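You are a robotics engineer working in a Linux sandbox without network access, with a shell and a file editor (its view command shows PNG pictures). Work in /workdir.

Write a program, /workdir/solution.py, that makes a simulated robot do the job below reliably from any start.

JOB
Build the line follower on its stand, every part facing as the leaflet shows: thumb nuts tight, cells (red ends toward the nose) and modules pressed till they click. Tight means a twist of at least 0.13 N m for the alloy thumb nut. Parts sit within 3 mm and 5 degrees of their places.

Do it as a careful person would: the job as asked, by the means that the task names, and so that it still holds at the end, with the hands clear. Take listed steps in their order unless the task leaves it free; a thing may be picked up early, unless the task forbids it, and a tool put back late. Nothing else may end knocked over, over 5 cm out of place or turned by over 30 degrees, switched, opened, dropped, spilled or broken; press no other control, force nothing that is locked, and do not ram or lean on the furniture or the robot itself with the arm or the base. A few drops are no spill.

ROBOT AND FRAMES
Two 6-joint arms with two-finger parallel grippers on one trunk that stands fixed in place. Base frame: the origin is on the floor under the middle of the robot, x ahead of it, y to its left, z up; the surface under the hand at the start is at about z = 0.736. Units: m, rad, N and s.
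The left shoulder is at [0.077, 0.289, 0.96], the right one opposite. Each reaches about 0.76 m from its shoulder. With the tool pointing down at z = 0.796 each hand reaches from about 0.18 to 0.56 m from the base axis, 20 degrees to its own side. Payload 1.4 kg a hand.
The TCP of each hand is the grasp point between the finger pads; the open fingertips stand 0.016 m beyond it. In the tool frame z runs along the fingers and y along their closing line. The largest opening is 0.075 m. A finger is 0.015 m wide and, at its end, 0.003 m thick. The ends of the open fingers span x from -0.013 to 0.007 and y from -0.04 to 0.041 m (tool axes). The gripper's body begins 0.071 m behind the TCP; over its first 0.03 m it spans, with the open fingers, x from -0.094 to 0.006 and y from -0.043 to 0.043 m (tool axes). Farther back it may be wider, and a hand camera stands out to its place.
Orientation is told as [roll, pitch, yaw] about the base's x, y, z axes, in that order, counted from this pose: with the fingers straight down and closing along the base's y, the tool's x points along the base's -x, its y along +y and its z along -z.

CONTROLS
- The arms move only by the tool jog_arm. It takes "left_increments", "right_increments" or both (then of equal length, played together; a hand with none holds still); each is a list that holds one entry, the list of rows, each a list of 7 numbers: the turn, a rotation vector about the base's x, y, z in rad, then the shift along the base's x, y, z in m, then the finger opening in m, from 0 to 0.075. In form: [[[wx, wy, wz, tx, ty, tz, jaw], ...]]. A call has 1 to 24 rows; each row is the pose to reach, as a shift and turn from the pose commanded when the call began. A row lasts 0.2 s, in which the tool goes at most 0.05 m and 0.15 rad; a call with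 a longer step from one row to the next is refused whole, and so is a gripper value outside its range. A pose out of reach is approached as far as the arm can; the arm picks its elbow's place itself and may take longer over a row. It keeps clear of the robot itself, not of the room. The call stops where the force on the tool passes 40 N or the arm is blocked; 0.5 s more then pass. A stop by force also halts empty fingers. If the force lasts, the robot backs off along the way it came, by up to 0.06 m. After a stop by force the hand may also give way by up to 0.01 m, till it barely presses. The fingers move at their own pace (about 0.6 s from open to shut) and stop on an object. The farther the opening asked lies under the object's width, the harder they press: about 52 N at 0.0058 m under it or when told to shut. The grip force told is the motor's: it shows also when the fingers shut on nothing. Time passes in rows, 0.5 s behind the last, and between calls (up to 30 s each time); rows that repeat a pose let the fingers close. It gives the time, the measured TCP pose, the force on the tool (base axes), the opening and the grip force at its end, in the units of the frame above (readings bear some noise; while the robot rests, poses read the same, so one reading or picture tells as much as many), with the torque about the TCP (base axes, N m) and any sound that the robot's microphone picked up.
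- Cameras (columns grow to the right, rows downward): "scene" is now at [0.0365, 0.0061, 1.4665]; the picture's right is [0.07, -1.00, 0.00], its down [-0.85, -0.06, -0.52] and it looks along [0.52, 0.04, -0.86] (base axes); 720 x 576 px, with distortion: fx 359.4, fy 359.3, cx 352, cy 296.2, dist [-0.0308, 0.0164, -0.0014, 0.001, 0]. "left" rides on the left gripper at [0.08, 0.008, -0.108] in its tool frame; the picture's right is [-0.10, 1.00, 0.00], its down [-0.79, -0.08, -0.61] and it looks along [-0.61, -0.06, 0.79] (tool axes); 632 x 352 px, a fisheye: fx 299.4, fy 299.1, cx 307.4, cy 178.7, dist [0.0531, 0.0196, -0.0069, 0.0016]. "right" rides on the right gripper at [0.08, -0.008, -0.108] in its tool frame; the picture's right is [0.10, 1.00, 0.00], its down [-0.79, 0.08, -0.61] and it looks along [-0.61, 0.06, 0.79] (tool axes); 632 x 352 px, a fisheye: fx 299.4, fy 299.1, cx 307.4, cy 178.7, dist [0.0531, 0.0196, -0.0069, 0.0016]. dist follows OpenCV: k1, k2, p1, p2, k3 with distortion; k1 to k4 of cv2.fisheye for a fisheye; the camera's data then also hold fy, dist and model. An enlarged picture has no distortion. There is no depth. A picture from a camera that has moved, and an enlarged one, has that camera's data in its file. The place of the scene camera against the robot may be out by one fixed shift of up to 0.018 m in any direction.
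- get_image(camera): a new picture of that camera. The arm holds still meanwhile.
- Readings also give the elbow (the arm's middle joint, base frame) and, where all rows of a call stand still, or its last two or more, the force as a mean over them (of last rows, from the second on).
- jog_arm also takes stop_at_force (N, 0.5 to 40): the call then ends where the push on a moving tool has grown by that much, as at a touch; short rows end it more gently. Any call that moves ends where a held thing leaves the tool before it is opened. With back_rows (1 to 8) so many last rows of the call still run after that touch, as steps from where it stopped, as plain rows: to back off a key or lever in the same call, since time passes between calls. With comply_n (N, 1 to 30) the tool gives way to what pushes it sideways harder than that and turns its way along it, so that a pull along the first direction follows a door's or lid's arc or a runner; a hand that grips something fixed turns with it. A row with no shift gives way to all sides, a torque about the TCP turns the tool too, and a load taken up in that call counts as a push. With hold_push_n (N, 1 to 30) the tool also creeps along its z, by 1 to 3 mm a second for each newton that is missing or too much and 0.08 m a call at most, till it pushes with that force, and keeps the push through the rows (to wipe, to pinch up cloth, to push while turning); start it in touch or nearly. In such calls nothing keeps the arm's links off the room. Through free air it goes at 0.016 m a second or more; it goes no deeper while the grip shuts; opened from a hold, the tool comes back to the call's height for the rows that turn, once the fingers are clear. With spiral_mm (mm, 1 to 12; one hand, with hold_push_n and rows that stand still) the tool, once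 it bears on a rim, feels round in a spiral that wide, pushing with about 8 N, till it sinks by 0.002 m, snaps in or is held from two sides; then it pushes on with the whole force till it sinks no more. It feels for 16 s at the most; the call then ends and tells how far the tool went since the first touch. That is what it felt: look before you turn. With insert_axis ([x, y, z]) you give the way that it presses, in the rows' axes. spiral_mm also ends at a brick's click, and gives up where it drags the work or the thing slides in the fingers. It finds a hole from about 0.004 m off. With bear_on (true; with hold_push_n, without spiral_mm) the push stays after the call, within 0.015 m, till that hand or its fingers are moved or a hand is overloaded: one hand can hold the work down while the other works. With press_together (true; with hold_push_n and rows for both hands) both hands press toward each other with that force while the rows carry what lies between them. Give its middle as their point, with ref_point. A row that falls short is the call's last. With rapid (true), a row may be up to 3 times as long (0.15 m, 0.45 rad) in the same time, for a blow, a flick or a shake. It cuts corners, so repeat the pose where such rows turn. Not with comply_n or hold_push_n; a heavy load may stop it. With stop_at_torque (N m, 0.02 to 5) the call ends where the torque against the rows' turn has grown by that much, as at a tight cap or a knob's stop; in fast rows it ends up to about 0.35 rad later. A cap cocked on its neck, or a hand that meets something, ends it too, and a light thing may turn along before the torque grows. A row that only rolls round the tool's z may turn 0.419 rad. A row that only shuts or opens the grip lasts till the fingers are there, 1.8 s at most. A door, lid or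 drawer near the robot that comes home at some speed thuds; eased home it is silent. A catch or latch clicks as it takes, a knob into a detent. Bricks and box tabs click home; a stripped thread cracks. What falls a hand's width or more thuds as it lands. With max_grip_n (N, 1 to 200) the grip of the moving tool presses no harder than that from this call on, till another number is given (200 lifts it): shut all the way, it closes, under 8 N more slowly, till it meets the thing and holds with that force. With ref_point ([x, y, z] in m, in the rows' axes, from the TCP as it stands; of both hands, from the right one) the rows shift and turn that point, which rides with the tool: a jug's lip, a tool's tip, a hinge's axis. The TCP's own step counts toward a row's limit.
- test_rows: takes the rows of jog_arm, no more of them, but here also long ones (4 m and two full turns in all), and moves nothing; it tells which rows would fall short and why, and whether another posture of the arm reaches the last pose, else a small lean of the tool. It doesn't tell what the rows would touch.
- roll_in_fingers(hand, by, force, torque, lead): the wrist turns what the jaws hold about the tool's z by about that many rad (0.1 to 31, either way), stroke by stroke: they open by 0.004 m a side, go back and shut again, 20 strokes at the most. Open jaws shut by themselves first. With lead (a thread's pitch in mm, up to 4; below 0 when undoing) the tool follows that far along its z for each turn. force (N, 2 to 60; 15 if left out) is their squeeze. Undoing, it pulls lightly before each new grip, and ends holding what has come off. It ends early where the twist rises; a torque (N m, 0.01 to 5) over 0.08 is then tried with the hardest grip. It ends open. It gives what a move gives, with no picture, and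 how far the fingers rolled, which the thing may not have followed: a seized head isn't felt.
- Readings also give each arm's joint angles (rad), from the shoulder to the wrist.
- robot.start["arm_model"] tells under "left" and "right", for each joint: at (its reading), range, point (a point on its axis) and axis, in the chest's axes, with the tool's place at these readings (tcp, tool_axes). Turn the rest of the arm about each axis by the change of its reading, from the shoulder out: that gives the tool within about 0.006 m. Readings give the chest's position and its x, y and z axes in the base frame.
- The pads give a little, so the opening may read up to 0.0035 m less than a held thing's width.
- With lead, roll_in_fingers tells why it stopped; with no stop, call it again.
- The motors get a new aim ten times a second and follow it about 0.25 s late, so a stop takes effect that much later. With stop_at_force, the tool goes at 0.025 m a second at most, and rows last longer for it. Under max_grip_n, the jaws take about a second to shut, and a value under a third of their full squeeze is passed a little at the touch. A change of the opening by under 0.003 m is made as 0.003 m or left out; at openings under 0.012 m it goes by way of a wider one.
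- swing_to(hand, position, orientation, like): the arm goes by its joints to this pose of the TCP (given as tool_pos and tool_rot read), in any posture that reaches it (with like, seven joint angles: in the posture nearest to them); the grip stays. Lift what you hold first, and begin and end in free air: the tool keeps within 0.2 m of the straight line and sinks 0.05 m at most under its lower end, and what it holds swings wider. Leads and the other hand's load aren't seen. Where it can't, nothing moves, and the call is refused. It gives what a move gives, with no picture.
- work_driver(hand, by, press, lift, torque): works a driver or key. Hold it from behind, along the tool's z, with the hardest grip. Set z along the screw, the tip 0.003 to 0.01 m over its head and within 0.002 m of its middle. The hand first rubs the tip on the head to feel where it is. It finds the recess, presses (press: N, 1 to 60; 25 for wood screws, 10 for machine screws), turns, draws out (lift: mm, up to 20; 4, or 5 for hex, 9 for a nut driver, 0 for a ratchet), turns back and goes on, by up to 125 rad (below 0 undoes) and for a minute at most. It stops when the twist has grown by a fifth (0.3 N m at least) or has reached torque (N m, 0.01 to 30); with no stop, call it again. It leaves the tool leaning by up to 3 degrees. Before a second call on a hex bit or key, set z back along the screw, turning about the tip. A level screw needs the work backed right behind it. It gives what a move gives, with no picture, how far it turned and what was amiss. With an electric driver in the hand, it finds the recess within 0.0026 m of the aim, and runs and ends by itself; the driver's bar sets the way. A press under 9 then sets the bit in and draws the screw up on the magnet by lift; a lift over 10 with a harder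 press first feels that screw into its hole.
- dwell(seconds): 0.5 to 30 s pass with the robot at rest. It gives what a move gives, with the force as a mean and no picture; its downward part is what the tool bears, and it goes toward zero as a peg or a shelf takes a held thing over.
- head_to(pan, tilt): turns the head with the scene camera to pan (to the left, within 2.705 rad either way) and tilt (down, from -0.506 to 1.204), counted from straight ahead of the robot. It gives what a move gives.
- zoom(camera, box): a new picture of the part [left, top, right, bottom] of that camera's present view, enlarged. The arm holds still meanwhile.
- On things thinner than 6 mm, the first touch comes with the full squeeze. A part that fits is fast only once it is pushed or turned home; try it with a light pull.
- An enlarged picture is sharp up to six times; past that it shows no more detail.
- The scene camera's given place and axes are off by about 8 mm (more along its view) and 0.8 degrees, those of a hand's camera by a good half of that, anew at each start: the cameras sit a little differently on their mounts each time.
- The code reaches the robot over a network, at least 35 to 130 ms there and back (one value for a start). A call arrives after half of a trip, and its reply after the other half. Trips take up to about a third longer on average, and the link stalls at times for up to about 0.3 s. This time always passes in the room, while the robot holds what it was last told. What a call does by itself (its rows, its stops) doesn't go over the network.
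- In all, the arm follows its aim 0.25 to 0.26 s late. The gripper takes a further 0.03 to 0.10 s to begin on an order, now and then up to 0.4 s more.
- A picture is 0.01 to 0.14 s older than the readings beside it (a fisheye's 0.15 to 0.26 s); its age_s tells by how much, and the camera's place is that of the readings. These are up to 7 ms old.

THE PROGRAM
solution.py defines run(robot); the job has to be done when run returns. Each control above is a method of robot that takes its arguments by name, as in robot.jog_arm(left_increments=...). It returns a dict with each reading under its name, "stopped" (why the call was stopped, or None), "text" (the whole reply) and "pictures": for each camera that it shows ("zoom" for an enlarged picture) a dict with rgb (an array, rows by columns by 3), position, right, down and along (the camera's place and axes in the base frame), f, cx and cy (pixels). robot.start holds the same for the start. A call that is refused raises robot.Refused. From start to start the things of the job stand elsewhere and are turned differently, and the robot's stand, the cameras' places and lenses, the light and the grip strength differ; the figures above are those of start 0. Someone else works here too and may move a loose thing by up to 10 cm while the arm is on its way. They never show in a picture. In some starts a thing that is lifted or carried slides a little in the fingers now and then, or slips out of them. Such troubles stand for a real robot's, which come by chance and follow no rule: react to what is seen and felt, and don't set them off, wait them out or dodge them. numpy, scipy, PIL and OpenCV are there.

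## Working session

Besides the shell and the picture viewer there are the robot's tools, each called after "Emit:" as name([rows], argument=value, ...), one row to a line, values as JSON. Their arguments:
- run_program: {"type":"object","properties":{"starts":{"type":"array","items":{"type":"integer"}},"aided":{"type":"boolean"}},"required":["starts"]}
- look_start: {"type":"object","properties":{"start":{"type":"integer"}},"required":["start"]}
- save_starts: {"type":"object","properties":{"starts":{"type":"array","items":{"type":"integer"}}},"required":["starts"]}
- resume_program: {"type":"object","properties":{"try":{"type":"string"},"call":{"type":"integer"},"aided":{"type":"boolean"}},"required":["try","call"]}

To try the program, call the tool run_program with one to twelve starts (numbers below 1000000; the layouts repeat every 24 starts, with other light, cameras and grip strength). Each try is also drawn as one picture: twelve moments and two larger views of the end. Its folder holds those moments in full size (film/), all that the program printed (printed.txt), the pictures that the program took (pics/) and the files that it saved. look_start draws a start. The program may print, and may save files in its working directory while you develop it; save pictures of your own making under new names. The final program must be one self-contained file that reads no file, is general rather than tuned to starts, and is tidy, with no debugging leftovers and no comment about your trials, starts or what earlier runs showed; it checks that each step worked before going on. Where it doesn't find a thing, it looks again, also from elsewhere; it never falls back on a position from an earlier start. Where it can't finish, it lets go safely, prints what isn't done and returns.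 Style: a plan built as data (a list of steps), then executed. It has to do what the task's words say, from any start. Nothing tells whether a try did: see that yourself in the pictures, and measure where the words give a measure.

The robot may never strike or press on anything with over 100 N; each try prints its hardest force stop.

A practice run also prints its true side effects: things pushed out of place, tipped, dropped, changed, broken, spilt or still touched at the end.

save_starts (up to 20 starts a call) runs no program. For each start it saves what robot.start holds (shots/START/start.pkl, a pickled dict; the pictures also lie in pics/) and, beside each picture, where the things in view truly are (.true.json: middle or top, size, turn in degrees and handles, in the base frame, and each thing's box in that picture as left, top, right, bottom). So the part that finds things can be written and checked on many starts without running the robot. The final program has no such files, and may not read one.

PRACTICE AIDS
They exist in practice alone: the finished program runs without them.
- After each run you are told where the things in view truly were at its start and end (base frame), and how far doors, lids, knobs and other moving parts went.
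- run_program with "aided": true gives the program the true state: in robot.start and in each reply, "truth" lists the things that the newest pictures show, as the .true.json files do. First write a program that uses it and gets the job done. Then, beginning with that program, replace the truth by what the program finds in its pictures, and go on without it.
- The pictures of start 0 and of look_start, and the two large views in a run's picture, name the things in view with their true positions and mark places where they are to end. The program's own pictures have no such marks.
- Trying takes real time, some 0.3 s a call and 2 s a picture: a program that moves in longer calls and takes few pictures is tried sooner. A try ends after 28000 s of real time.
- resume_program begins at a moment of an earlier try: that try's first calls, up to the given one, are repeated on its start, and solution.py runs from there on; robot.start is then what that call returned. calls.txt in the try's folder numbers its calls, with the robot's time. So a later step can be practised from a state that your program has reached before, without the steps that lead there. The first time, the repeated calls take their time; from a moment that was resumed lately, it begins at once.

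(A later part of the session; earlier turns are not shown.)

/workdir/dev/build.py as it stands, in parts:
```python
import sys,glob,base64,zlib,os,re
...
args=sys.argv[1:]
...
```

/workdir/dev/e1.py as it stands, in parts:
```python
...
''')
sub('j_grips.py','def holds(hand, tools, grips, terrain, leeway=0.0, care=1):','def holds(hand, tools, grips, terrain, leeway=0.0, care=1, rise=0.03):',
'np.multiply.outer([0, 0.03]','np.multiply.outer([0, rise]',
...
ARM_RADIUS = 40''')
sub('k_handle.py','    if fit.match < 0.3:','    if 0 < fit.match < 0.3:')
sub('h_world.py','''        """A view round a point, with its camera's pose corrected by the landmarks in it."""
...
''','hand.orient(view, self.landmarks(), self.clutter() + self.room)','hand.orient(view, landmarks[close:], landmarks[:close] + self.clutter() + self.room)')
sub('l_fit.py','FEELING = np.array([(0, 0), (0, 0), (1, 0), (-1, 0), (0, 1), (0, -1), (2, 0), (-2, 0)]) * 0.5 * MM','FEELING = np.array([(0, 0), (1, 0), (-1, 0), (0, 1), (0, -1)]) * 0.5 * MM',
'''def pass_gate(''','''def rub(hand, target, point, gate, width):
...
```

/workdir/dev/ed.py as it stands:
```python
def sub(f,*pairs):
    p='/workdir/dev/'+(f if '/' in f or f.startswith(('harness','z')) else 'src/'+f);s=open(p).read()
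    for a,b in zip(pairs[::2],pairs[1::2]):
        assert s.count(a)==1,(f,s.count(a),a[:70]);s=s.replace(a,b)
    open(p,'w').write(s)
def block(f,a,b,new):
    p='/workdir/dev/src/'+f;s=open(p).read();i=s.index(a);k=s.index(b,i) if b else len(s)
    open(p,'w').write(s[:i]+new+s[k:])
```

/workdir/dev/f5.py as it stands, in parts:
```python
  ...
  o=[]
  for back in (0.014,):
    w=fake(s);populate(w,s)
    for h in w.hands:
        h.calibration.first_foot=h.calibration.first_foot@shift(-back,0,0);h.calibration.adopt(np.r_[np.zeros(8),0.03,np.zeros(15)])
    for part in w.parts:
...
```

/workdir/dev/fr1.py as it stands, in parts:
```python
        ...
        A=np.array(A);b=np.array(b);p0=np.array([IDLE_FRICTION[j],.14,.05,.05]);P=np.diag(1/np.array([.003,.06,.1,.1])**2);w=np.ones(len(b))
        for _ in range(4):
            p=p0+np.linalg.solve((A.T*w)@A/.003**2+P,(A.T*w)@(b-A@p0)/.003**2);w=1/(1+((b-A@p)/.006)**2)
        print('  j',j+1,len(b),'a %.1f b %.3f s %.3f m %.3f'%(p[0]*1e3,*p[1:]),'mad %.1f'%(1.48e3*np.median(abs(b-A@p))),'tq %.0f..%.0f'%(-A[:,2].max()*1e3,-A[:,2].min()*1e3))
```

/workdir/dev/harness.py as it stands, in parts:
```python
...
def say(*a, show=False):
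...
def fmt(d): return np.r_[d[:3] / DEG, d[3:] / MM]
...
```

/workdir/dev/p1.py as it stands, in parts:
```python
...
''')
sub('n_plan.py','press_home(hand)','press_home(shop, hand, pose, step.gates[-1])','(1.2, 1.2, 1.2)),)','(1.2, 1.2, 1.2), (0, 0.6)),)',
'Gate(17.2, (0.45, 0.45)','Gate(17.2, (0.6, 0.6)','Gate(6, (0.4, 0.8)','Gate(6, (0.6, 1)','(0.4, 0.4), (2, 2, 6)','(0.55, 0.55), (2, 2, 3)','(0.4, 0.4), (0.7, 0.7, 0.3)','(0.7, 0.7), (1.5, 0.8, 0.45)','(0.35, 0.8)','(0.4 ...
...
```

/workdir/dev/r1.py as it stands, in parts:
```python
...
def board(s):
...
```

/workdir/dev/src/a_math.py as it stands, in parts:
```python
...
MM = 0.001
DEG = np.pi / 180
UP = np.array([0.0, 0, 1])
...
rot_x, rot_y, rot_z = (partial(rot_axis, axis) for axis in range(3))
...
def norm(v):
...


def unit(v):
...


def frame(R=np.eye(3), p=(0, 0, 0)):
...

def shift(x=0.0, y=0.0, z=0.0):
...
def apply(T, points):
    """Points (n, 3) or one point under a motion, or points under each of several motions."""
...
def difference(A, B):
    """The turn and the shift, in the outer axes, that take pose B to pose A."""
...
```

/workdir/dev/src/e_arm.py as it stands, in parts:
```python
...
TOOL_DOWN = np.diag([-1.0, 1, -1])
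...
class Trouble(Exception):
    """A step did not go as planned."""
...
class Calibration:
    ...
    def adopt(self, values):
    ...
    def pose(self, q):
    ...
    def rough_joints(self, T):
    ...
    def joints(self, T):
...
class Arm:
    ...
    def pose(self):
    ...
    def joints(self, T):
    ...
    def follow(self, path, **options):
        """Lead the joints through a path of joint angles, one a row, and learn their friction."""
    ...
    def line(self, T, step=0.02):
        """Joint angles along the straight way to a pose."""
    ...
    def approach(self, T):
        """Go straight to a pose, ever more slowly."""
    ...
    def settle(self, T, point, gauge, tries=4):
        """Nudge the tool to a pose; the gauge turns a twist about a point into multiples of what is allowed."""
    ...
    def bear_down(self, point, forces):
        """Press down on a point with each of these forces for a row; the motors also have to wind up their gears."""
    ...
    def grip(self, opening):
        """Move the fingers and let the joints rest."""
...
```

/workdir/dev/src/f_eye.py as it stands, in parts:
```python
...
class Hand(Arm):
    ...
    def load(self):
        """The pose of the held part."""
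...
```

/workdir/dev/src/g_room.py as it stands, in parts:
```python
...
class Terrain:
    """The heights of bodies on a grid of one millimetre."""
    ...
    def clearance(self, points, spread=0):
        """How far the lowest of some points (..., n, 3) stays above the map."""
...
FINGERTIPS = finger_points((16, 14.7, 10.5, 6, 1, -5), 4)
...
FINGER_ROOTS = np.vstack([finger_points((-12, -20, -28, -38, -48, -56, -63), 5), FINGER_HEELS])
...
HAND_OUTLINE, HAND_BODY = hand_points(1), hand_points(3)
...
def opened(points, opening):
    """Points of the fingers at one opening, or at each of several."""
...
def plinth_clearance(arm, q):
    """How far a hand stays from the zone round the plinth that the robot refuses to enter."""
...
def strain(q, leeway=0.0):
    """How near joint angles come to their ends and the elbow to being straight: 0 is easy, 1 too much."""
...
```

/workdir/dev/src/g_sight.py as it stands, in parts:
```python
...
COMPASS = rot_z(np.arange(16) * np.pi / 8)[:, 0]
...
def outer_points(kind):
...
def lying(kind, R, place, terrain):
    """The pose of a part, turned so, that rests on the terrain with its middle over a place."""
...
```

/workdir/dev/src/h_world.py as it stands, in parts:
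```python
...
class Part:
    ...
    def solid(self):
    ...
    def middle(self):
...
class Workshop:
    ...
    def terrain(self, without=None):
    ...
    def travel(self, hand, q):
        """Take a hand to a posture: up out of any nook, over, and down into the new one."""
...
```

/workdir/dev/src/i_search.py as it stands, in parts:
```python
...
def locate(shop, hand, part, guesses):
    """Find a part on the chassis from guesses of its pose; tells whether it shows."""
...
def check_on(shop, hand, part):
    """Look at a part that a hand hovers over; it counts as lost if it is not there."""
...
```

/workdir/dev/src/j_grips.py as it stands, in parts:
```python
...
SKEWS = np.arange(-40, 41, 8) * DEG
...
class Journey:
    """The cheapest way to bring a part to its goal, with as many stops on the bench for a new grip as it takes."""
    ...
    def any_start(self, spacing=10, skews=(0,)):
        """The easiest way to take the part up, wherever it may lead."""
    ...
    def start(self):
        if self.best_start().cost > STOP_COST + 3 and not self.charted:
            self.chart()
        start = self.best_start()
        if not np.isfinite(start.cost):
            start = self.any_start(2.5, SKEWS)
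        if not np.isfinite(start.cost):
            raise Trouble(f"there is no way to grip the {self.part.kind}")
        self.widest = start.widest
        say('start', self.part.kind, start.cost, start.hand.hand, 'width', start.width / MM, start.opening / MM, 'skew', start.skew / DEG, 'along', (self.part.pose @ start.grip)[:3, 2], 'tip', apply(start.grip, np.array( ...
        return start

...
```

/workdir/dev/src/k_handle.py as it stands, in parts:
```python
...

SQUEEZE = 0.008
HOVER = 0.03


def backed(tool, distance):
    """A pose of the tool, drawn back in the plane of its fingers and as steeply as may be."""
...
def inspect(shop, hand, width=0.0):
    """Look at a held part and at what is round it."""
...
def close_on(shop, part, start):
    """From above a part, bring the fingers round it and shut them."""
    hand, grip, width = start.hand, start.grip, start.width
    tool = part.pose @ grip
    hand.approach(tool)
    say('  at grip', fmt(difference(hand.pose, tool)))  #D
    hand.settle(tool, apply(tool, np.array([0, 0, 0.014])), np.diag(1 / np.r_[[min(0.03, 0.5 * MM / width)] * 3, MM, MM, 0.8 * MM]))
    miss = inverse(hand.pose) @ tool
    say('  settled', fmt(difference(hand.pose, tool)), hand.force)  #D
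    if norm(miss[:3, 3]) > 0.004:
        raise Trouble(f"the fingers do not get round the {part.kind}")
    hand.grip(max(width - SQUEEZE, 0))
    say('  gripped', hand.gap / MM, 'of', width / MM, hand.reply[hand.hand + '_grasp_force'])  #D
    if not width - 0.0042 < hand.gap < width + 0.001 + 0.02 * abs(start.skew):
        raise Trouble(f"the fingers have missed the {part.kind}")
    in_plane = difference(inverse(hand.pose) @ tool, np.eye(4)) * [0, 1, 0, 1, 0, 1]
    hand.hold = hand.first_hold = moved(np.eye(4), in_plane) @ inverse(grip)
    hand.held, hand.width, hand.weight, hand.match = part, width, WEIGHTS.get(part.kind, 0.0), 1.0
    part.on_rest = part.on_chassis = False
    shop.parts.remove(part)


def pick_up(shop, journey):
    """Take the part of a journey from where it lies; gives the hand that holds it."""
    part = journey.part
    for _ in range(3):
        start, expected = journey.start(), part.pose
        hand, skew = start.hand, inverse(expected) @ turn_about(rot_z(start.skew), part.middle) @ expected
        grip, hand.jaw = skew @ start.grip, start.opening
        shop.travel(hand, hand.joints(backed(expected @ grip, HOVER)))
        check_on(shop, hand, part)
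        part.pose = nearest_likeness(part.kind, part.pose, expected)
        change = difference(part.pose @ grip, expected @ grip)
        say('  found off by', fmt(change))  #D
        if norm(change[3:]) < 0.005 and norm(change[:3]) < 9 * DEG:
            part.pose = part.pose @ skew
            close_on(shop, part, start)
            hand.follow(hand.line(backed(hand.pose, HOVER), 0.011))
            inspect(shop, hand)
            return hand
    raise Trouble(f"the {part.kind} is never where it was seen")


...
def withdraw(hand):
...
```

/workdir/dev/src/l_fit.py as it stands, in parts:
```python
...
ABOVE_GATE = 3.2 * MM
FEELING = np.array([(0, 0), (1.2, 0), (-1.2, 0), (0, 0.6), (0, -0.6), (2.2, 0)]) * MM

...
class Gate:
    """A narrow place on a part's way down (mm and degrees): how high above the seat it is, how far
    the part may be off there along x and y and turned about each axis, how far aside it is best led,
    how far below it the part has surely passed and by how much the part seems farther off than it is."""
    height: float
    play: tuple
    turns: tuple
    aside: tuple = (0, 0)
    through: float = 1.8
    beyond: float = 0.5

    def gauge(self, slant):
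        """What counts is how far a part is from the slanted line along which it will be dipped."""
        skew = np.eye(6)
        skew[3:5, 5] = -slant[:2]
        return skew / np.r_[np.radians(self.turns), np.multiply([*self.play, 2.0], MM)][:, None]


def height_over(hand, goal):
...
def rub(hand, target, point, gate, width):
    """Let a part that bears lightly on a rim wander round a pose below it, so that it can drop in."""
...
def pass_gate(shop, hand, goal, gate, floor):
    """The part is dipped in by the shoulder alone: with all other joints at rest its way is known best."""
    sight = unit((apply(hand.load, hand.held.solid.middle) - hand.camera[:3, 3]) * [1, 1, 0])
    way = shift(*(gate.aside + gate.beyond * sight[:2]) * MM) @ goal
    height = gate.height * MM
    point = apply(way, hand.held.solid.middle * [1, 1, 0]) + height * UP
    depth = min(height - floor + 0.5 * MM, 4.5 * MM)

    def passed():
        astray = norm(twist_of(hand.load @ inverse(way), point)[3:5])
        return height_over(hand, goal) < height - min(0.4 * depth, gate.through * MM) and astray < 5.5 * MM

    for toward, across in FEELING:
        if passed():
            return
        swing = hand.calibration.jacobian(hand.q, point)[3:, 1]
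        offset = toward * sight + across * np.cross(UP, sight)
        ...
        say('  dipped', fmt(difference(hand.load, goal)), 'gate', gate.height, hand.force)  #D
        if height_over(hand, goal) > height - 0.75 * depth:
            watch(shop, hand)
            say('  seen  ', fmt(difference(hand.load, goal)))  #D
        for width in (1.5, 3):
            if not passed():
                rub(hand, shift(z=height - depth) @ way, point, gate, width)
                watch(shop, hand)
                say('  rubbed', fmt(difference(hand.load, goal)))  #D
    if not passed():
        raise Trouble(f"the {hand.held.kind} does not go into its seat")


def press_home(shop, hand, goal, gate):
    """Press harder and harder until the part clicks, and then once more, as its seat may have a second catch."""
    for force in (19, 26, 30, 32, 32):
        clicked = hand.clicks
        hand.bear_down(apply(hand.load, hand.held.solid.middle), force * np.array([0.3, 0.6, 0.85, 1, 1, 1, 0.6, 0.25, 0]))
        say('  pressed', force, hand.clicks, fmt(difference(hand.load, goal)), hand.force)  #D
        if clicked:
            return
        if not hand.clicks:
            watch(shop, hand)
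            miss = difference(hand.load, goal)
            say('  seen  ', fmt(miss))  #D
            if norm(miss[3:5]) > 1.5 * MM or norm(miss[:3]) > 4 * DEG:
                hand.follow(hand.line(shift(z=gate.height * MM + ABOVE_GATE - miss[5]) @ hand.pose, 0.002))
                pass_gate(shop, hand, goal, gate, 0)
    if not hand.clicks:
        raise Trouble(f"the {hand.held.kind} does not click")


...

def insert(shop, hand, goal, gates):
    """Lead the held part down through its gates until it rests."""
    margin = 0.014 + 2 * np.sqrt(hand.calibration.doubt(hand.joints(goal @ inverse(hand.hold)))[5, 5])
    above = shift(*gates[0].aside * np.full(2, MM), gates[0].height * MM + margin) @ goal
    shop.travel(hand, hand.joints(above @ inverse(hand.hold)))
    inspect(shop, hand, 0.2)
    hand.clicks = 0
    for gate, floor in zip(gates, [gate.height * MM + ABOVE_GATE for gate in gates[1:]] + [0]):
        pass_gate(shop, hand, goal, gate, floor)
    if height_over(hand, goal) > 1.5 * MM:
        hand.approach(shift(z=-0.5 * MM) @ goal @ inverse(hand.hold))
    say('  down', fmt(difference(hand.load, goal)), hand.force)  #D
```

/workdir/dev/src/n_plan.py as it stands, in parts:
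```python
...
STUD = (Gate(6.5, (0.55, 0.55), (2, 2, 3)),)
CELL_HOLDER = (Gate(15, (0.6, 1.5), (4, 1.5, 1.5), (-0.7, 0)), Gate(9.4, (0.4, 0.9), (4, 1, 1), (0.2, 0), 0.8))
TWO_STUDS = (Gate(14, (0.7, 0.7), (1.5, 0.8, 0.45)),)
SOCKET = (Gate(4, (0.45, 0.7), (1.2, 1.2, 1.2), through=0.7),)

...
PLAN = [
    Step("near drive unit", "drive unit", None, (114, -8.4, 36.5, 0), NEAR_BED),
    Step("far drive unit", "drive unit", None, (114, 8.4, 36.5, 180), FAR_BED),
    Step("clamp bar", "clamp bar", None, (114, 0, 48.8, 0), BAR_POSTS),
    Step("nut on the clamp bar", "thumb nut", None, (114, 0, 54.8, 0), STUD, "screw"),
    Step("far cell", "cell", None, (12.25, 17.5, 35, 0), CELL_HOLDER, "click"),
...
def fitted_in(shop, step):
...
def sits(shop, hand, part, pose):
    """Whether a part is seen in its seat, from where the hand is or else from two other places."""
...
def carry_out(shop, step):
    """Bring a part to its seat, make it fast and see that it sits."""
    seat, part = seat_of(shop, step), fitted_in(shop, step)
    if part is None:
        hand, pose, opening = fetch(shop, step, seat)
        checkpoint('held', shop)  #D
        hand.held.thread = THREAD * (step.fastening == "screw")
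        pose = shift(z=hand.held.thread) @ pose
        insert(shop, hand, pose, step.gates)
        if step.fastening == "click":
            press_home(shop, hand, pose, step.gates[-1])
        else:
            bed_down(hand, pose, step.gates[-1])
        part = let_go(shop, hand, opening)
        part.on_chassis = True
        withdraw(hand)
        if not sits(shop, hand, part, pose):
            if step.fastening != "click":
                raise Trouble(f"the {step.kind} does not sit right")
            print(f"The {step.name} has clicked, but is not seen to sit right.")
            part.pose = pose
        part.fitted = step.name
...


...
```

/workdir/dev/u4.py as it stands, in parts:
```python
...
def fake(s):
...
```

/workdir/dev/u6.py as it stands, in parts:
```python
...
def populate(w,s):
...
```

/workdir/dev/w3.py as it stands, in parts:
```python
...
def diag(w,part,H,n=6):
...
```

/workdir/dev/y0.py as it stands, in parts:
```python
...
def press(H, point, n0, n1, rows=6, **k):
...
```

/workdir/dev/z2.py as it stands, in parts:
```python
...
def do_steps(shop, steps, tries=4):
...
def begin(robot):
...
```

```bash
cd /workdir/dev; python - <<'E'
import pickle,numpy as np
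L=pickle.load(open('../runs/047_start49/log.pkl','rb'))
for c in (432,433,434,436,442,443,444):
    n,k,e,_=L[c];print(c,n,[ (h[0],k[h+'_increments'][0][-1][6]) for h in('left','right') if h+'_increments' in k],[(e.get(h+'_finger_gap'),e.get(h+'_grasp_force')) for h in('left','right')])
E
sed -i 's/for back in (0.014,)/for back in (0.006,)/; s/np.zeros(8),0.03/np.zeros(8),0.0/' f5.py; python f5.py 3 8 15 17 20
```

```text
432 jog_arm [('r', 0.034)] [(0.0338, 0.0), (0.0342, 0.2)]
433 jog_arm [('r', 0.010000000000000002)] [(0.0338, 0.0), (0.0172, 38.5)]
434 jog_arm [('r', 0.010000000000000002)] [(0.0338, 0.1), (0.0172, 38.4)]
436 jog_arm [('r', 0.010000000000000002)] [(0.0338, 0.1), (0.0172, 38.4)]
442 jog_arm [('r', 0.010000000000000002)] [(0.0338, 0.1), (0.0172, 38.5)]
443 jog_arm [('r', 0.010000000000000002)] [(0.0338, 0.2), (0.0172, 38.1)]
444 zoom [] [(None, None), (None, None)]
3 ['drive r0.590 2', 'cell r0.678 -15', 'line  r0.621 3']
8 ['line  r0.634 4', 'contr r0.622 -9']
15 ['deck r0.643 5', 'thumb r0.599 2', 'drive r0.646 11', 'buzze r0.723 -inf']
17 ['thumb r0.630 -5']
20 ['deck r0.586 4', 'line  r0.604 2', 'thumb r0.665 -9', 'thumb r0.615 2', 'buzze r0.634 2']
```

```bash
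cd /workdir/dev; grep -h "gripped" ../runs/047*/log.txt | awk '{k=$6; n[k]++; s[k]+=$7; g[k]+=$4} END {for (k in n) printf "%s: n%d F%.0f gap%.1f\n", k, n[k], s[k]/n[k], g[k]/n[k]}' | sort -n | tr '\n' ';'; cat src/m_nut.py
```

```text
8.0: n18 F55 gap7.7;12.9: n4 F41 gap11.8;16.0: n29 F40 gap15.0;17.8: n29 F39 gap15.9;18.0: n49 F40 gap17.1;20.0: n9 F56 gap18.9;24.0: n13 F53 gap22.9;28.0: n4 F52 gap27.0;38.0: n1 F52 gap37.0;45.0: n16 F55 gap43.9;46.0: n4 F52 gap44.0;48.7: n4 F55 gap47.4;58.0: n6 F54 gap57.0;60.0: n12 F52 gap58.6;# ----------------------------------------------------------------------------
# Screwing a thumb nut down
# ----------------------------------------------------------------------------

PITCH = 0.8 * MM
THREAD = 6 * PITCH
TIGHT = 0.15
WRIST_DRAG = 0.07
PUSH = 1.5
LIGHT_SQUEEZE = 0.0032
STEADY_ELBOW = -0.83


class Spanner:
    """A hand's postures round a nut, ordered so that going through them turns it clockwise.

    A slight lean is best, as the wrist can then make the strokes while the arm stays nearly still.
    """

    STEP = 2 * np.pi / len(SYMMETRIES["thumb nut"])
    CENTRED = np.diag(1 / np.r_[np.radians([2, 2, 8]), 2.2 * MM, 2.2 * MM, 2.2 * MM])

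    def __init__(self, shop, nut, seat):
        self.shop, self.nut, self.seat = shop, nut, seat
        grips, terrain, choices = grips_of(nut.kind, 5), shop.terrain(nut), []
        for hand in shop.hands:
            costs, openings = holds(hand, tools_at(nut.kind, seat, grips), grips, terrain, rise=THREAD)
            for k in np.flatnonzero(np.isfinite(costs).sum(0) > 3):
                q = hand.calibration.rough_joints(seat @ SYMMETRIES[nut.kind] @ grips.poses[k])
                usable = np.isfinite(costs[:, k]) & (q[:, 2] > STEADY_ELBOW)
                for possible, run in itertools.groupby(np.argsort(q[:, 5]), usable.__getitem__):
                    run = list(run)
                    if possible and len(run) > 3:
                        cost = ((60 + 100 * np.ptp(q[run, :3], axis=0).sum()) / (len(run) - 1) + 2 * grips.costs[k]
                                + costs[run, k].mean() + (hand is not shop.working))
                        choices.append((cost, hand, SYMMETRIES[nut.kind][run[0]] @ grips.poses[k], grips.widths[k],
                                        openings[run, k].min(), q[run]))
        if not choices:
            raise Trouble("there is no room to turn the thumb nut")
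        _, self.hand, self.grip, self.width, opening, q = min(choices, key=lambda choice: choice[0])
        self.open, self.shut = min(opening, self.width + 0.012), self.width - LIGHT_SQUEEZE
        self.last, self.middle = len(q) - 1, np.argmin(np.abs(q[:, 5]))
        self.at, self.pace = self.middle, min(1.45, 0.17 / np.abs(np.diff(q[:, :5], axis=0)).max())
        self.q = q  #D
        say('spanner', self.hand.hand, len(q), self.middle, 'pace', self.pace, 'along', self.grip[:3, 2], 'tip', apply(self.grip, np.array([0, 0, .016])) / MM, self.open / MM)  #D

    def tool(self, place):
        return shift(z=self.nut.thread) @ self.seat @ frame(rot_z(-place * self.STEP)) @ self.grip

    def sweep(self, end, pace, push=0.0):
        """Aims that lead from the present place of the stroke to another, with a gentle start and finish."""
        hand, rows = self.hand, np.arange(1, int(abs(end - self.at) / pace + 1.2 * pace) + 2)
        speeds = np.minimum(pace, 0.5 * np.minimum(rows, rows[::-1]))
        places = self.at + (end - self.at) * np.cumsum(speeds) / speeds.sum()
        start, *path = (hand.joints(self.tool(place)) for place in (self.at, *places))
        wrench = np.r_[0, 0, 0, -push * UP]
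        return [aim + hand.loaded(q, self.nut.middle, wrench) for aim, q in zip(hand.aims_along(start, path)[0], [*path, path[-1]])]

    def note_place(self):
        turn = self.hand.pose[:3, :3] @ self.tool(self.last / 2)[:3, :3].T
        self.at = self.last / 2 - rot_vector(turn)[2] / self.STEP

    def go_back(self, start):
        """Ease off, open, go back and see that the fingers stand round the nut."""
        hand, back = self.hand, self.sweep(start, self.pace)
        rest = hand.aim_for(hand.q, np.zeros(6))
        if hand.send([rest, rest, *back], [hand.jaw] + [self.open] * (len(back) + 1), rapid=True)["stopped"]:
            raise Trouble("the hand is held up at the thumb nut")
        self.off = fmt(difference(hand.pose, self.tool(start)))[3:]  #D
        hand.settle(self.tool(start), self.nut.middle, self.CENTRED, 3)
        self.note_place()

    def turn(self, end, pace, **options):
        """Shut the fingers and turn the nut; tells whether the turn was stopped."""
        hand, start = self.hand, self.at
        shutting = [hand.aim_for(hand.q, np.zeros(6))] if hand.jaw != self.shut else []
        aims = shutting + self.sweep(end, pace, PUSH)
        stopped = hand.send(aims, [self.shut] * len(aims), **options)["stopped"]
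        self.note_place()
        say('  stroke', self.off, start, self.at, self.nut.thread / MM, 'gap', hand.gap / MM, hand.reply[hand.hand + '_grasp_force'], 'twist', hand.twist, fmt(difference(hand.pose, self.tool(self.at)))[[0, 1, 3, 4, 5]])  #D
        if hand.gap < max(self.shut + 0.0008, self.width - 0.005):
            raise Trouble("the fingers have lost the thumb nut")
        self.nut.thread = max(0.0, self.nut.thread - (self.at - start) * self.STEP / (2 * np.pi) * PITCH)
        return stopped

    def resists(self):
        """With a new grip, where the wrist reads truest, try short turns: a tight nut holds the hand back."""
        self.go_back(max(0, min(self.middle, self.last - 1)))
        twists = []
        for step in (0.3, 0.3, 0.3):
            self.turn(self.at + step, 0.5)
            twists.append(self.hand.twist - WRIST_DRAG)
        self.hand.grip(self.shut)
        return max(twists) > TIGHT

    def tighten(self):
        """Run the nut down briskly with a light grip, then with a hard one and a feel for its stop,
        until it has twice withstood the twist of a tight one."""
        hand, nut = self.hand, self.nut
        hand.jaw = self.open
        self.shop.travel(hand, hand.joints(shift(z=0.018) @ self.tool(self.at)))
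        if not locate(self.shop, hand, nut, [shift(z=nut.thread) @ self.seat]):
            lose(self.shop, nut)
            raise Trouble("the thumb nut is not on its stud")
        hand.approach(self.tool(self.at))
        while nut.thread > 0.2 * PITCH:
            self.go_back(0)
            self.turn(min(self.last, (nut.thread / PITCH - 0.08) * 2 * np.pi / self.STEP), self.pace, rapid=True)
        self.shut = self.width - SQUEEZE
        for _ in range(int(7 * 2 * np.pi / self.STEP / self.last)):
            self.go_back(0)
            stopped = self.turn(self.last, 0.5, stop_at_torque=0.16)
            if (stopped or hand.twist > TIGHT + WRIST_DRAG) and self.resists() and self.resists():
                hand.grip(self.open)
                withdraw(hand)
                return hand
        raise Trouble("the thumb nut does not get tight")
```

```bash
cd /workdir/dev; ./L 047_start61 170 | grep -B7 -A3 "TROUBLE the fingers have lost" | cut -c1-150; ./L 047_start61 150 | grep -v nudge | grep -B14 "TROUBLE the deck does not sit" | grep -v "look\|travel"
```

```text
[237 451s] nudge [5.78 -6.79 0. 8.08 0. 0.] [5.26 -16.03 -5.12 1.34 -1.36 0.] BLOCKED
[238 452s] nudge [0. 11.81 0. 11.19 0. 0.] [0. 19.8 0.99 3.27 0. -0.35] BLOCKED
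[239 456s] stroke [2.03 2.11 -3.04] -0.03 14.99 1.29 gap 16.5 9.7 twist 0.05 [-0.6 0.65 -4.14 -1.78 -2.93]
[241 461s] nudge [5.15 -5.55 0. 7.45 -3.23 1.88] [4.44 -21.41 -3.94 2.42 -2.44 0.] BLOCKED
[242 462s] nudge [0. 17.7 0. 8.52 -2.64 2.07] [0. 25.13 0.62 5.73 -4.1 0.] 
[243 463s] nudge [0. -7.27 0. 0. 0. 9.24] [-0.08 -28.07 -5.19 0.94 0.49 1.2] BLOCKED
[244 467s] stroke [2.2 2.32 -2.45] -0.04 15.0 0.79 gap 14.3 0.0 twist 0.06 [-1.94 -0.55 1.36 -9. 9.03]
[244 467s] TROUBLE the fingers have lost the thumb nut
[245 468s] spanner right 16 8 pace 1.45 along [-0.12 -0.12 -0.98] tip [0.08 0.08 2.4] 29.8
[246 472s] travel right 12 to [116.64 -4.41 85.24] miss [-0.62 -0.26 -0.04 1.89 -1.61 -6.52] None
[247 472s] look 0.67 565 [-0.04 0.05 -0.22 1.77 -0.28 0.74]
[372 680s] held 0.81 [-0.03 -0.04 0.01 0.02 -0. -0.02]
[372 680s] line up [0.95 -0.14 -0.02 -0.63 1.92 3.54] [0.63 -0.18 -0.04 -0.19 1.58 1.77]
[373 682s] lined [0.39 -0.42 -0.04 0.21 0.78 0.34]
[374 683s] dipped [-1.22 0.03 -0.01 -0.61 -0.92 7.09] gate 14 [3.29 -5.66 -0.28]
[375 684s] down [0.42 0.33 0. -0.42 0.74 3.97] [-4.49 8.06 0.61]
[376 688s] bedded [-0.04 0.12 -0.12 -2.26 0.07 2.92] [5.89 -8.94 2.07]
[379 691s] located deck 0.85 [-0.14 0.12 -0.08 -1.23 0.25 2.96]
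[381 693s] located deck 0.89 [-0.61 0.04 -0.06 -0.93 0.17 3.1]
[383 698s] located deck 0.89 [-0.45 -0.05 -0.08 -0.85 0.2 2.98]
[383 698s] TROUBLE the deck does not sit right
```

```bash
cd /workdir/dev; sed -n '/^def stud/,/^def /p' src/c_kit.py; for r in ../runs/04[67]*; do ./L $(basename $r) 100 | awk '/STEP 6/,/STEP 7/' | grep -E " down \[|bedded|located deck" | grep -v "put down" | awk '{gsub(/[][]/,""); if ($3=="located") printf "L(%s %s %s) ", $9,$10,$11; else printf "%s(%s %s %s) ", substr($3,1,1),$7,$8,$9}'; echo; done | grep .
```

```text
def stud(x, low, high):
    return [rod("z", x, 0, 2.5, low, high - 0.8, "steel", sides=12),
            rod("z", x, 0, 2.5, high - 0.8, high, "white", sides=12, taper=0.68)]


def chassis():
d(-0.49 0.33 0.85) L(-0.68 0.74 -0.18) 
d(-0.13 0.84 1.74) L(-0.75 0.72 -0.2) 
d(-0.57 1.13 0.62) L(-0.63 0.87 -0.1) 
d(0.92 -0.96 2.15) L(0.55 -1.13 2.51) L(0.43 -1.28 2.3) L(0.77 -1.18 2.3) 
d(0.63 0.86 0.11) L(0.54 1.1 -0.23) 
d(0.41 1.22 2.95) b(-0.41 0.37 0.02) L(-0.48 -0.24 -0.17) 
d(-0.55 0.68 0.41) L(-0.56 0.54 0.15) 
d(-0.29 -0.04 0.19) L(-0.54 0.04 0.3) 
d(0.53 0.67 0.69) L(0.54 0.55 -0.16) 
d(-0.63 0. -0.69) L(-0.71 0.83 -0.14) 
d(-0.33 0.42 0.05) L(-0.66 0.22 -0.17) 
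d(-0.4 1.06 1.17) L(0.23 0.59 0.07) 
d(-0.42 0.74 3.97) b(-2.26 0.07 2.92) L(-1.23 0.25 2.96) L(-0.93 0.17 3.1) L(-0.85 0.2 2.98) L(-0.37 0.07 -0.12) d(-1.13 1.33 4.7) b(-0.74 0.66 0.13) L(0.1 0.71 0.03) 
d(-0.81 0.64 5.07) b(-0.87 -0.34 0.2) L(-0.86 -0.36 -0.06) 
```

```bash
cd /workdir/dev; cat > f9.py <<'E'
from u9 import *
w=fake(15);populate(w,15);h=w.hands[1];p=[p for p in w.parts if p.kind=='buzzer'][0]
print(board(15)[:3,3],norm((p.middle-h.calibration.foot[:3,3])[:2]),[(q.kind[:5],np.round(q.middle[:2]/MM)) for q in w.parts if q.middle[0]>.2])
w.parts=[q for q in w.parts if q.kind not in('deck','thumb nut')];ter=w.terrain(p)
d=unit((p.middle-h.calibration.foot[:3,3])*[1,1,0]);az=np.arctan2(d[1],d[0])
for roll in (0,20,40,60,90,110):
  best=[]
  for lean in range(30,70,2):
    for dz in (-15,0,15):
      R=rot_z(az+dz*DEG)@rot_y(-lean*DEG)@rot_z(roll*DEG)@TOOL_DOWN
      rs=np.arange(-40,50)*MM
      T=frame(np.tile(R,(len(rs),1,1)),p.middle*[1,1,0]+[0,0,.014]+rs[:,None]*d-R@[-MM,0,.0155])
      for lee in (0,):
        q=h.calibration.rough_joints(T);q2=h.calibration.rough_joints(shift(z=.03)@T)
        ok=(strain(q,lee)<1)&(strain(q2,lee)<1)&(ter.clearance(apply(T,HAND_BODY),7)>.004)
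        if ok.any(): best.append((rs[ok].max()/MM,lean,dz,round(abs(R[2,1]),2),np.round(q[ok][-1],2)))
  print(roll,max(best,key=lambda b:b[0]))
E
python f9.py
```

```text
[0.5366 0.185  0.7495] 0.7175576631881232 [('deck', array([271.,  65.])), ('line ', array([ 315., -119.])), ('thumb', array([ 444., -131.])), ('contr', array([482.,   0.])), ('drive', array([446.,  73.])), ('buzze', array([301., 150.]))]
0 (np.float64(-8.0), 54, 0, np.float64(0.0), array([ 0.31,  1.42, -0.97,  0.18,  0.  ,  0.  ]))
20 (np.float64(-7.0), 54, 0, np.float64(0.28), array([ 0.34,  1.42, -0.97,  0.18,  0.02, -0.33]))
40 (np.float64(6.0), 56, 15, np.float64(0.53), array([ 0.3 ,  1.45, -0.99,  0.15, -0.23, -0.85]))
60 (np.float64(23.0), 60, 15, np.float64(0.75), array([ 0.31,  1.49, -0.97,  0.02, -0.23, -1.18]))
90 (np.float64(33.0), 60, 15, np.float64(0.87), array([ 0.31,  1.53, -0.98, -0.01, -0.22, -1.7 ]))
110 (np.float64(13.0), 50, 0, np.float64(0.72), array([ 0.38,  1.49, -0.98,  0.2 ,  0.05, -1.88]))
```

```bash
cd /workdir/dev; python - <<'E'
from ed import *
sub('j_grips.py','''        if not np.isfinite(start.cost):
            raise Trouble(f"there is no way to grip the {self.part.kind}")
''','')
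sub('k_handle.py','''SQUEEZE = 0.008
HOVER = 0.03
''','''HOVER = 0.03
PROD = 0.004
RAKING = 0.04
''','hand.grip(max(width - SQUEEZE, 0))','hand.grip(0)',
'''def pick_up(shop, journey):''','''def rake_strokes(shop, journey):
    """The ways to set the fingertips behind a part and draw it along: for each its cost, the hand, its first pose and the way."""
    part, terrain = journey.part, shop.terrain()
    outline, fingers = apply(part.pose, outer_points(part.kind)), opened(np.vstack([FINGERTIPS, FINGER_ROOTS]), PROD)
    turns = np.array([rot_z(azimuth) @ rot_y(lean * DEG) @ rot_z(roll) @ TOOL_DOWN for azimuth in np.arange(24) * np.pi / 12
                      for lean in (8, 25, 40, 50, 57) for roll in np.arange(12) * np.pi / 6])
    soles = np.c_[turns[:, :2, 2] * 0.015, apply(frame(turns), fingers)[..., 2].min(1)]
    for way, share in itertools.product(COMPASS, (0.35, 0.65)):
        drops = journey.terrain.clearance(outline + np.outer(np.linspace(0.2, 1, 9) * RAKING, way)[:, None], 2)
        if drops.min() < -2 * MM:
            continue
        later = copy.copy(journey)
        later.part = Part(part.kind, shift(*RAKING * way) @ part.pose)
        worth = min(later.any_start().cost, 30 + 10 * way[1]) + drops.max() / MM + 8 * share
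        tools = frame(turns, np.r_[part.middle[:2], np.interp(share, (0, 1), (outline[:, 2].min(), outline[:, 2].max()))] - soles)
        for _ in range(int(part.solid.span / 0.004) + 12):
            tools[terrain.clearance(apply(tools, fingers), 3) < 0, :3, 3] -= 2 * MM * way
        stroke = np.array([shift(*step) @ tools for step in (HOVER * UP, 0 * way, RAKING / 2 * way, RAKING * way)])
        clear = ((terrain.clearance(apply(tools, fingers), 3) >= 0) & (journey.terrain.clearance(apply(stroke, fingers), 3).min(0) >= 0)
                 & (terrain.clearance(apply(stroke, HAND_BODY), 7).min(0) > 0.004))
        for hand in shop.hands:
            q = hand.calibration.rough_joints(stroke)
            effort = strain(q).max(0)
            possible = clear & (effort < 1) & (plinth_clearance(hand, q).min(0) > 0)
            costs = np.where(possible, worth + 3 * effort + 3 * turns[:, 2, 2] - 2 * np.abs(turns[:, :, 1] @ way), np.inf)
            if possible.any():
                yield costs.min(), hand, tools[costs.argmin()], way


def rake(shop, journey):
    """Draw a part that cannot be gripped to where it can."""
    part, expected = journey.part, journey.part.middle
    stroke = None if part.on_rest else min(rake_strokes(shop, journey), key=lambda stroke: stroke[0], default=None)
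    if stroke is None:
        raise Trouble(f"there is no way to grip the {part.kind}")
    _, hand, tool, way = stroke
    say('rake', part.kind, stroke[0], hand.hand, way, 'along', tool[:3, 2], 'closing', tool[:3, 1], (apply(tool, np.array([0, 0, .015])) - part.middle) / MM)  #D
    hand.jaw = PROD
    shop.travel(hand, hand.joints(shift(z=HOVER) @ tool))
    check_on(shop, hand, part)
    if norm(part.middle - expected) < 0.005:
        tool = shift(*(part.middle - expected)) @ tool
        hand.approach(tool)
        hand.settle(tool, apply(tool, TIP), np.diag(1 / np.repeat([0.05, 1.5 * MM], 3)))
        say('  behind', fmt(difference(hand.pose, tool)), hand.force)  #D
        hand.follow(hand.line(shift(*(RAKING + 0.004) * way) @ tool, 0.004))
        say('  raked', fmt(difference(hand.pose, tool)), hand.force)  #D
        part.pose = lying(part.kind, part.pose[:3, :3], part.middle + RAKING * way, journey.terrain)
        hand.follow(hand.line(shift(*(HOVER * UP - 0.008 * way)) @ hand.pose, 0.008))


def pick_up(shop, journey):''',
'''    for _ in range(3):
        start, expected = journey.start(), part.pose
''','''    for _ in range(4):
        start, expected = journey.start(), part.pose
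        if not np.isfinite(start.cost):
            rake(shop, journey)
            continue
''',
'apply(tool, np.array([0, 0, 0.014])), np.diag','apply(tool, TIP), np.diag',
'RAKING = 0.04\n','RAKING = 0.04\nTIP = np.array([0, 0, 0.014])\n')
sub('m_nut.py','LIGHT_SQUEEZE = 0.0032\n','LIGHT_SQUEEZE, SQUEEZE = 0.0032, 0.008\n')
sub('l_fit.py','''    how far below it the part has surely passed and by how much the part seems farther off than it is."""''',
'''    how far below it the part has surely passed, by how much the part seems farther off than it is,
    and how much of a benefit of the doubt its height gets after each vain try."""''',
'''    beyond: float = 0.5
''','''    beyond: float = 0.5
    benefit: float = 0.0
''',
'''    depth = min(height - floor + 0.5 * MM, 4.5 * MM)
''','''    depth = min(height - floor + 0.5 * MM, 4.5 * MM)
    mark = height - min(0.4 * depth, gate.through * MM)
''','< height - min(0.4 * depth, gate.through * MM) and astray','< mark and astray',
'''                say('  rubbed', fmt(difference(hand.load, goal)))  #D
''','''                say('  rubbed', fmt(difference(hand.load, goal)))  #D
        mark += gate.benefit * MM
''')
block('l_fit.py','def press_home','def insert','''def press(hand, point, force):
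    hand.bear_down(point, force * np.array([0.3, 0.6, 0.85, 1, 1, 1, 0.6, 0.25, 0]))


def press_home(shop, hand, goal, gate):
    """Press harder and harder until the part clicks, and then once more, as its seat may have a second catch."""
    for force in (19, 26, 31, 31):
        clicked = hand.clicks
        press(hand, apply(hand.load, hand.held.solid.middle), force)
        say('  pressed', force, hand.clicks, fmt(difference(hand.load, goal)), hand.force)  #D
        if clicked:
            return
        if not hand.clicks:
            inspect(shop, hand)
            miss = difference(hand.load, goal)
            say('  seen  ', fmt(miss))  #D
            if norm(miss[3:5]) > 1.5 * MM or norm(miss[:3]) > 4 * DEG:
                hand.follow(hand.line(shift(z=gate.height * MM + ABOVE_GATE - miss[5]) @ hand.pose, 0.002))
                pass_gate(shop, hand, goal, gate, 0)


def press_from_above(shop, hand, part, goal):
    """Where the pads slide before a part clicks, the fingertips are set on top of it."""
    guesses = [shift(z=height * MM) @ goal for height in (2, 7)]
    if not locate(shop, hand, part, guesses) or norm((part.middle - apply(goal, part.solid.middle))[:2]) > 3 * MM:
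        raise Trouble(f"the {part.kind} does not lie in the mouth of its seat")
    hand.grip(PROD)
    point = apply(part.pose, np.array(PRESSED_AT.get(part.kind, (0, 0, 10))) * MM)
    tool = shift(*(point - apply(hand.pose, TIP))) @ hand.pose
    tool = shift(z=-Terrain([part.body]).clearance(apply(tool, opened(FINGERTIPS, PROD)))) @ tool
    hand.approach(shift(z=3 * MM) @ tool)
    hand.settle(shift(z=3 * MM) @ tool, point, np.diag(1 / np.r_[0.05, 0.05, 0.05, MM, MM, 2 * MM]))
    hand.approach(shift(z=-MM) @ tool)
    for force in (20, 27, 33, 33):
        clicked = hand.clicks
        press(hand, point, force)
        say('  prodded', force, hand.clicks, fmt(difference(hand.pose, tool)), hand.force)  #D
        if clicked:
            break
    withdraw(hand)
    if not hand.clicks:
        raise Trouble(f"the {part.kind} does not click")


def bed_down(shop, hand, goal, gate):
    """Rub a part down that hangs a little above its seat."""
    for width in (1.5, 3, 1.5):
        if height_over(hand, goal) > 1.5 * MM:
            rub(hand, shift(z=-1.5 * MM) @ goal, apply(goal, hand.held.solid.middle), gate, width)
            inspect(shop, hand)
            say('  bedded', fmt(difference(hand.load, goal)), hand.force)  #D


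''')
sub('l_fit.py','''FEELING = ''','''PRESSED_AT = {"range sensor": (3.9, 0, 30)}
FEELING = ''')
sub('n_plan.py','bed_down(hand, pose','bed_down(shop, hand, pose','''        withdraw(hand)
        if not sits(''','''        withdraw(hand)
        if step.fastening == "click" and not hand.clicks:
            press_from_above(shop, hand, part, pose)
        if not sits(''','(4, 1, 1), (0.2, 0), 0.8))','(4, 1, 1), (0.2, 0), 0.8, benefit=0.7))','through=0.7),)','through=0.7, benefit=0.25),)')
E
head -22 src/a_math.py; cat > f10.py <<'E'
from u9 import *
from functools import partial
for s,kind,back in ((15,'buzzer',.004),(15,'buzzer',.010),(8,'controller',.02),(17,'thumb nut',.02),(20,'thumb nut',.02),(3,'cell',.03)):
    w=fake(s);populate(w,s)
    for h in w.hands: h.calibration.first_foot=h.calibration.first_foot@shift(-back,0,0);h.calibration.adopt(np.zeros(24))
    p=max((p for p in w.parts if p.kind==kind),key=lambda p:min(norm((p.middle-h.calibration.foot[:3,3])[:2]) for h in w.hands))
    J=Journey(w,p,GOALS[9][1]);t=time.time();S=sorted(rake_strokes(w,J),key=lambda x:x[0])
    print(s,kind,J.any_start(2.5,SKEWS).cost,len(S),'%.0fs'%(time.time()-t),*[(round(c,1),h.hand,np.round(way,1),np.round(T[:3,2],1),np.round((apply(T,TIP)-p.middle)/MM)) for c,h,T,way in S[:1]])
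E
```

```text
import contextlib
import itertools
import time
from dataclasses import dataclass, field
from functools import cache, partial

import cv2
import numpy as np
from scipy.spatial import ConvexHull
from scipy.spatial.transform import Rotation

MM = 0.001
DEG = np.pi / 180
UP = np.array([0.0, 0, 1])


# ----------------------------------------------------------------------------
# Rigid motions
# ----------------------------------------------------------------------------

def rot_axis(axis, angle):
    """Turns about one of the coordinate axes; the angle may be an array."""
```

```bash
cd /workdir/dev; grep -c contextlib src/*.py | grep -v ":0"; sed -i 's/^import contextlib$/import copy/' src/a_math.py; grep -n "contextlib" src/*; python f10.py
```

```text
src/a_math.py:1
15 buzzer inf 14 11s (np.float64(24.9), 'right', array([ 0., -1.,  0.]), array([-0.2,  0.8, -0.5]), array([ 0., -1., 25.]))
15 buzzer inf 8 7s (np.float64(24.9), 'right', array([ 0., -1.,  0.]), array([-0.2,  0.8, -0.5]), array([ 0., -1., 25.]))
8 controller inf 17 7s (np.float64(3.4), 'right', array([ 0.4, -0.9,  0. ]), array([ 0. ,  0.6, -0.8]), array([-15.,  34.,   3.]))
17 thumb nut inf 26 7s (np.float64(1.6), 'right', array([ 0.7, -0.7,  0. ]), array([-0.3,  0.6, -0.8]), array([-17.,  16.,   2.]))
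20 thumb nut inf 14 5s (np.float64(3.8), 'left', array([ 0.9, -0.4,  0. ]), array([ 0.5,  0.5, -0.6]), array([-19.,   7.,   4.]))
3 cell inf 8 5s (np.float64(23.8), 'right', array([-0.7, -0.7,  0. ]), array([-0.5,  0.5, -0.6]), array([18., 16.,  2.]))
```

```bash
cd /workdir/dev; python - <<'E'
from ed import *
sub('k_handle.py','apply(frame(turns), fingers)[..., 2].min(1)]','apply(frame(turns), opened(FINGERTIPS, PROD))[..., 2].min(1)]')
E
python f10.py | head -2; cat > z4.py <<'E'
def experiment(robot):
    shop = begin(robot)
    globals()['press_home'] = lambda *a: None
    do_steps(shop, [i for i, step in enumerate(PLAN) if not fitted_in(shop, step)])
E
cat > z5.py <<'E'
def experiment(robot):
    shop = begin(robot)
    if shop.true is not None and shop.true[1, 3] > 0.06: globals()['press_home'] = lambda *a: None
    do_steps(shop, [i for i, step in enumerate(PLAN) if not fitted_in(shop, step)])
E
python - <<'E'
from u6 import *
print({s:round(board(s)[1,3].item(),2) for s in (12,15,18,19,20,21,22,2,3,5,9,10,13,16)})
E
```

```text
15 buzzer inf 10 11s (np.float64(28.0), 'right', array([-0.7, -0.7,  0. ]), array([-0.2,  0.8, -0.5]), array([13., 12.,  9.]))
15 buzzer inf 3 7s (np.float64(31.3), 'right', array([-0.9, -0.4,  0. ]), array([-0.2,  0.8, -0.5]), array([17.,  6.,  9.]))
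{12: 0.15, 15: 0.18, 18: 0.18, 19: 0.15, 20: 0.09, 21: 0.17, 22: 0.01, 2: -0.17, 3: -0.14, 5: 0.07, 9: -0.04, 10: 0.0, 13: -0.11, 16: -0.03}
```

```bash
cd /workdir/dev; sed -i 's/shop.true\[1, 3\] > 0.06/(0.08 < shop.true[1, 3] < 0.1 or 0.163 < shop.true[1, 3] < 0.175)/' z5.py; python build.py z2.py z5.py; python -m pyflakes ../solution.py 2>/dev/null | head
```

```text
(no output)
```

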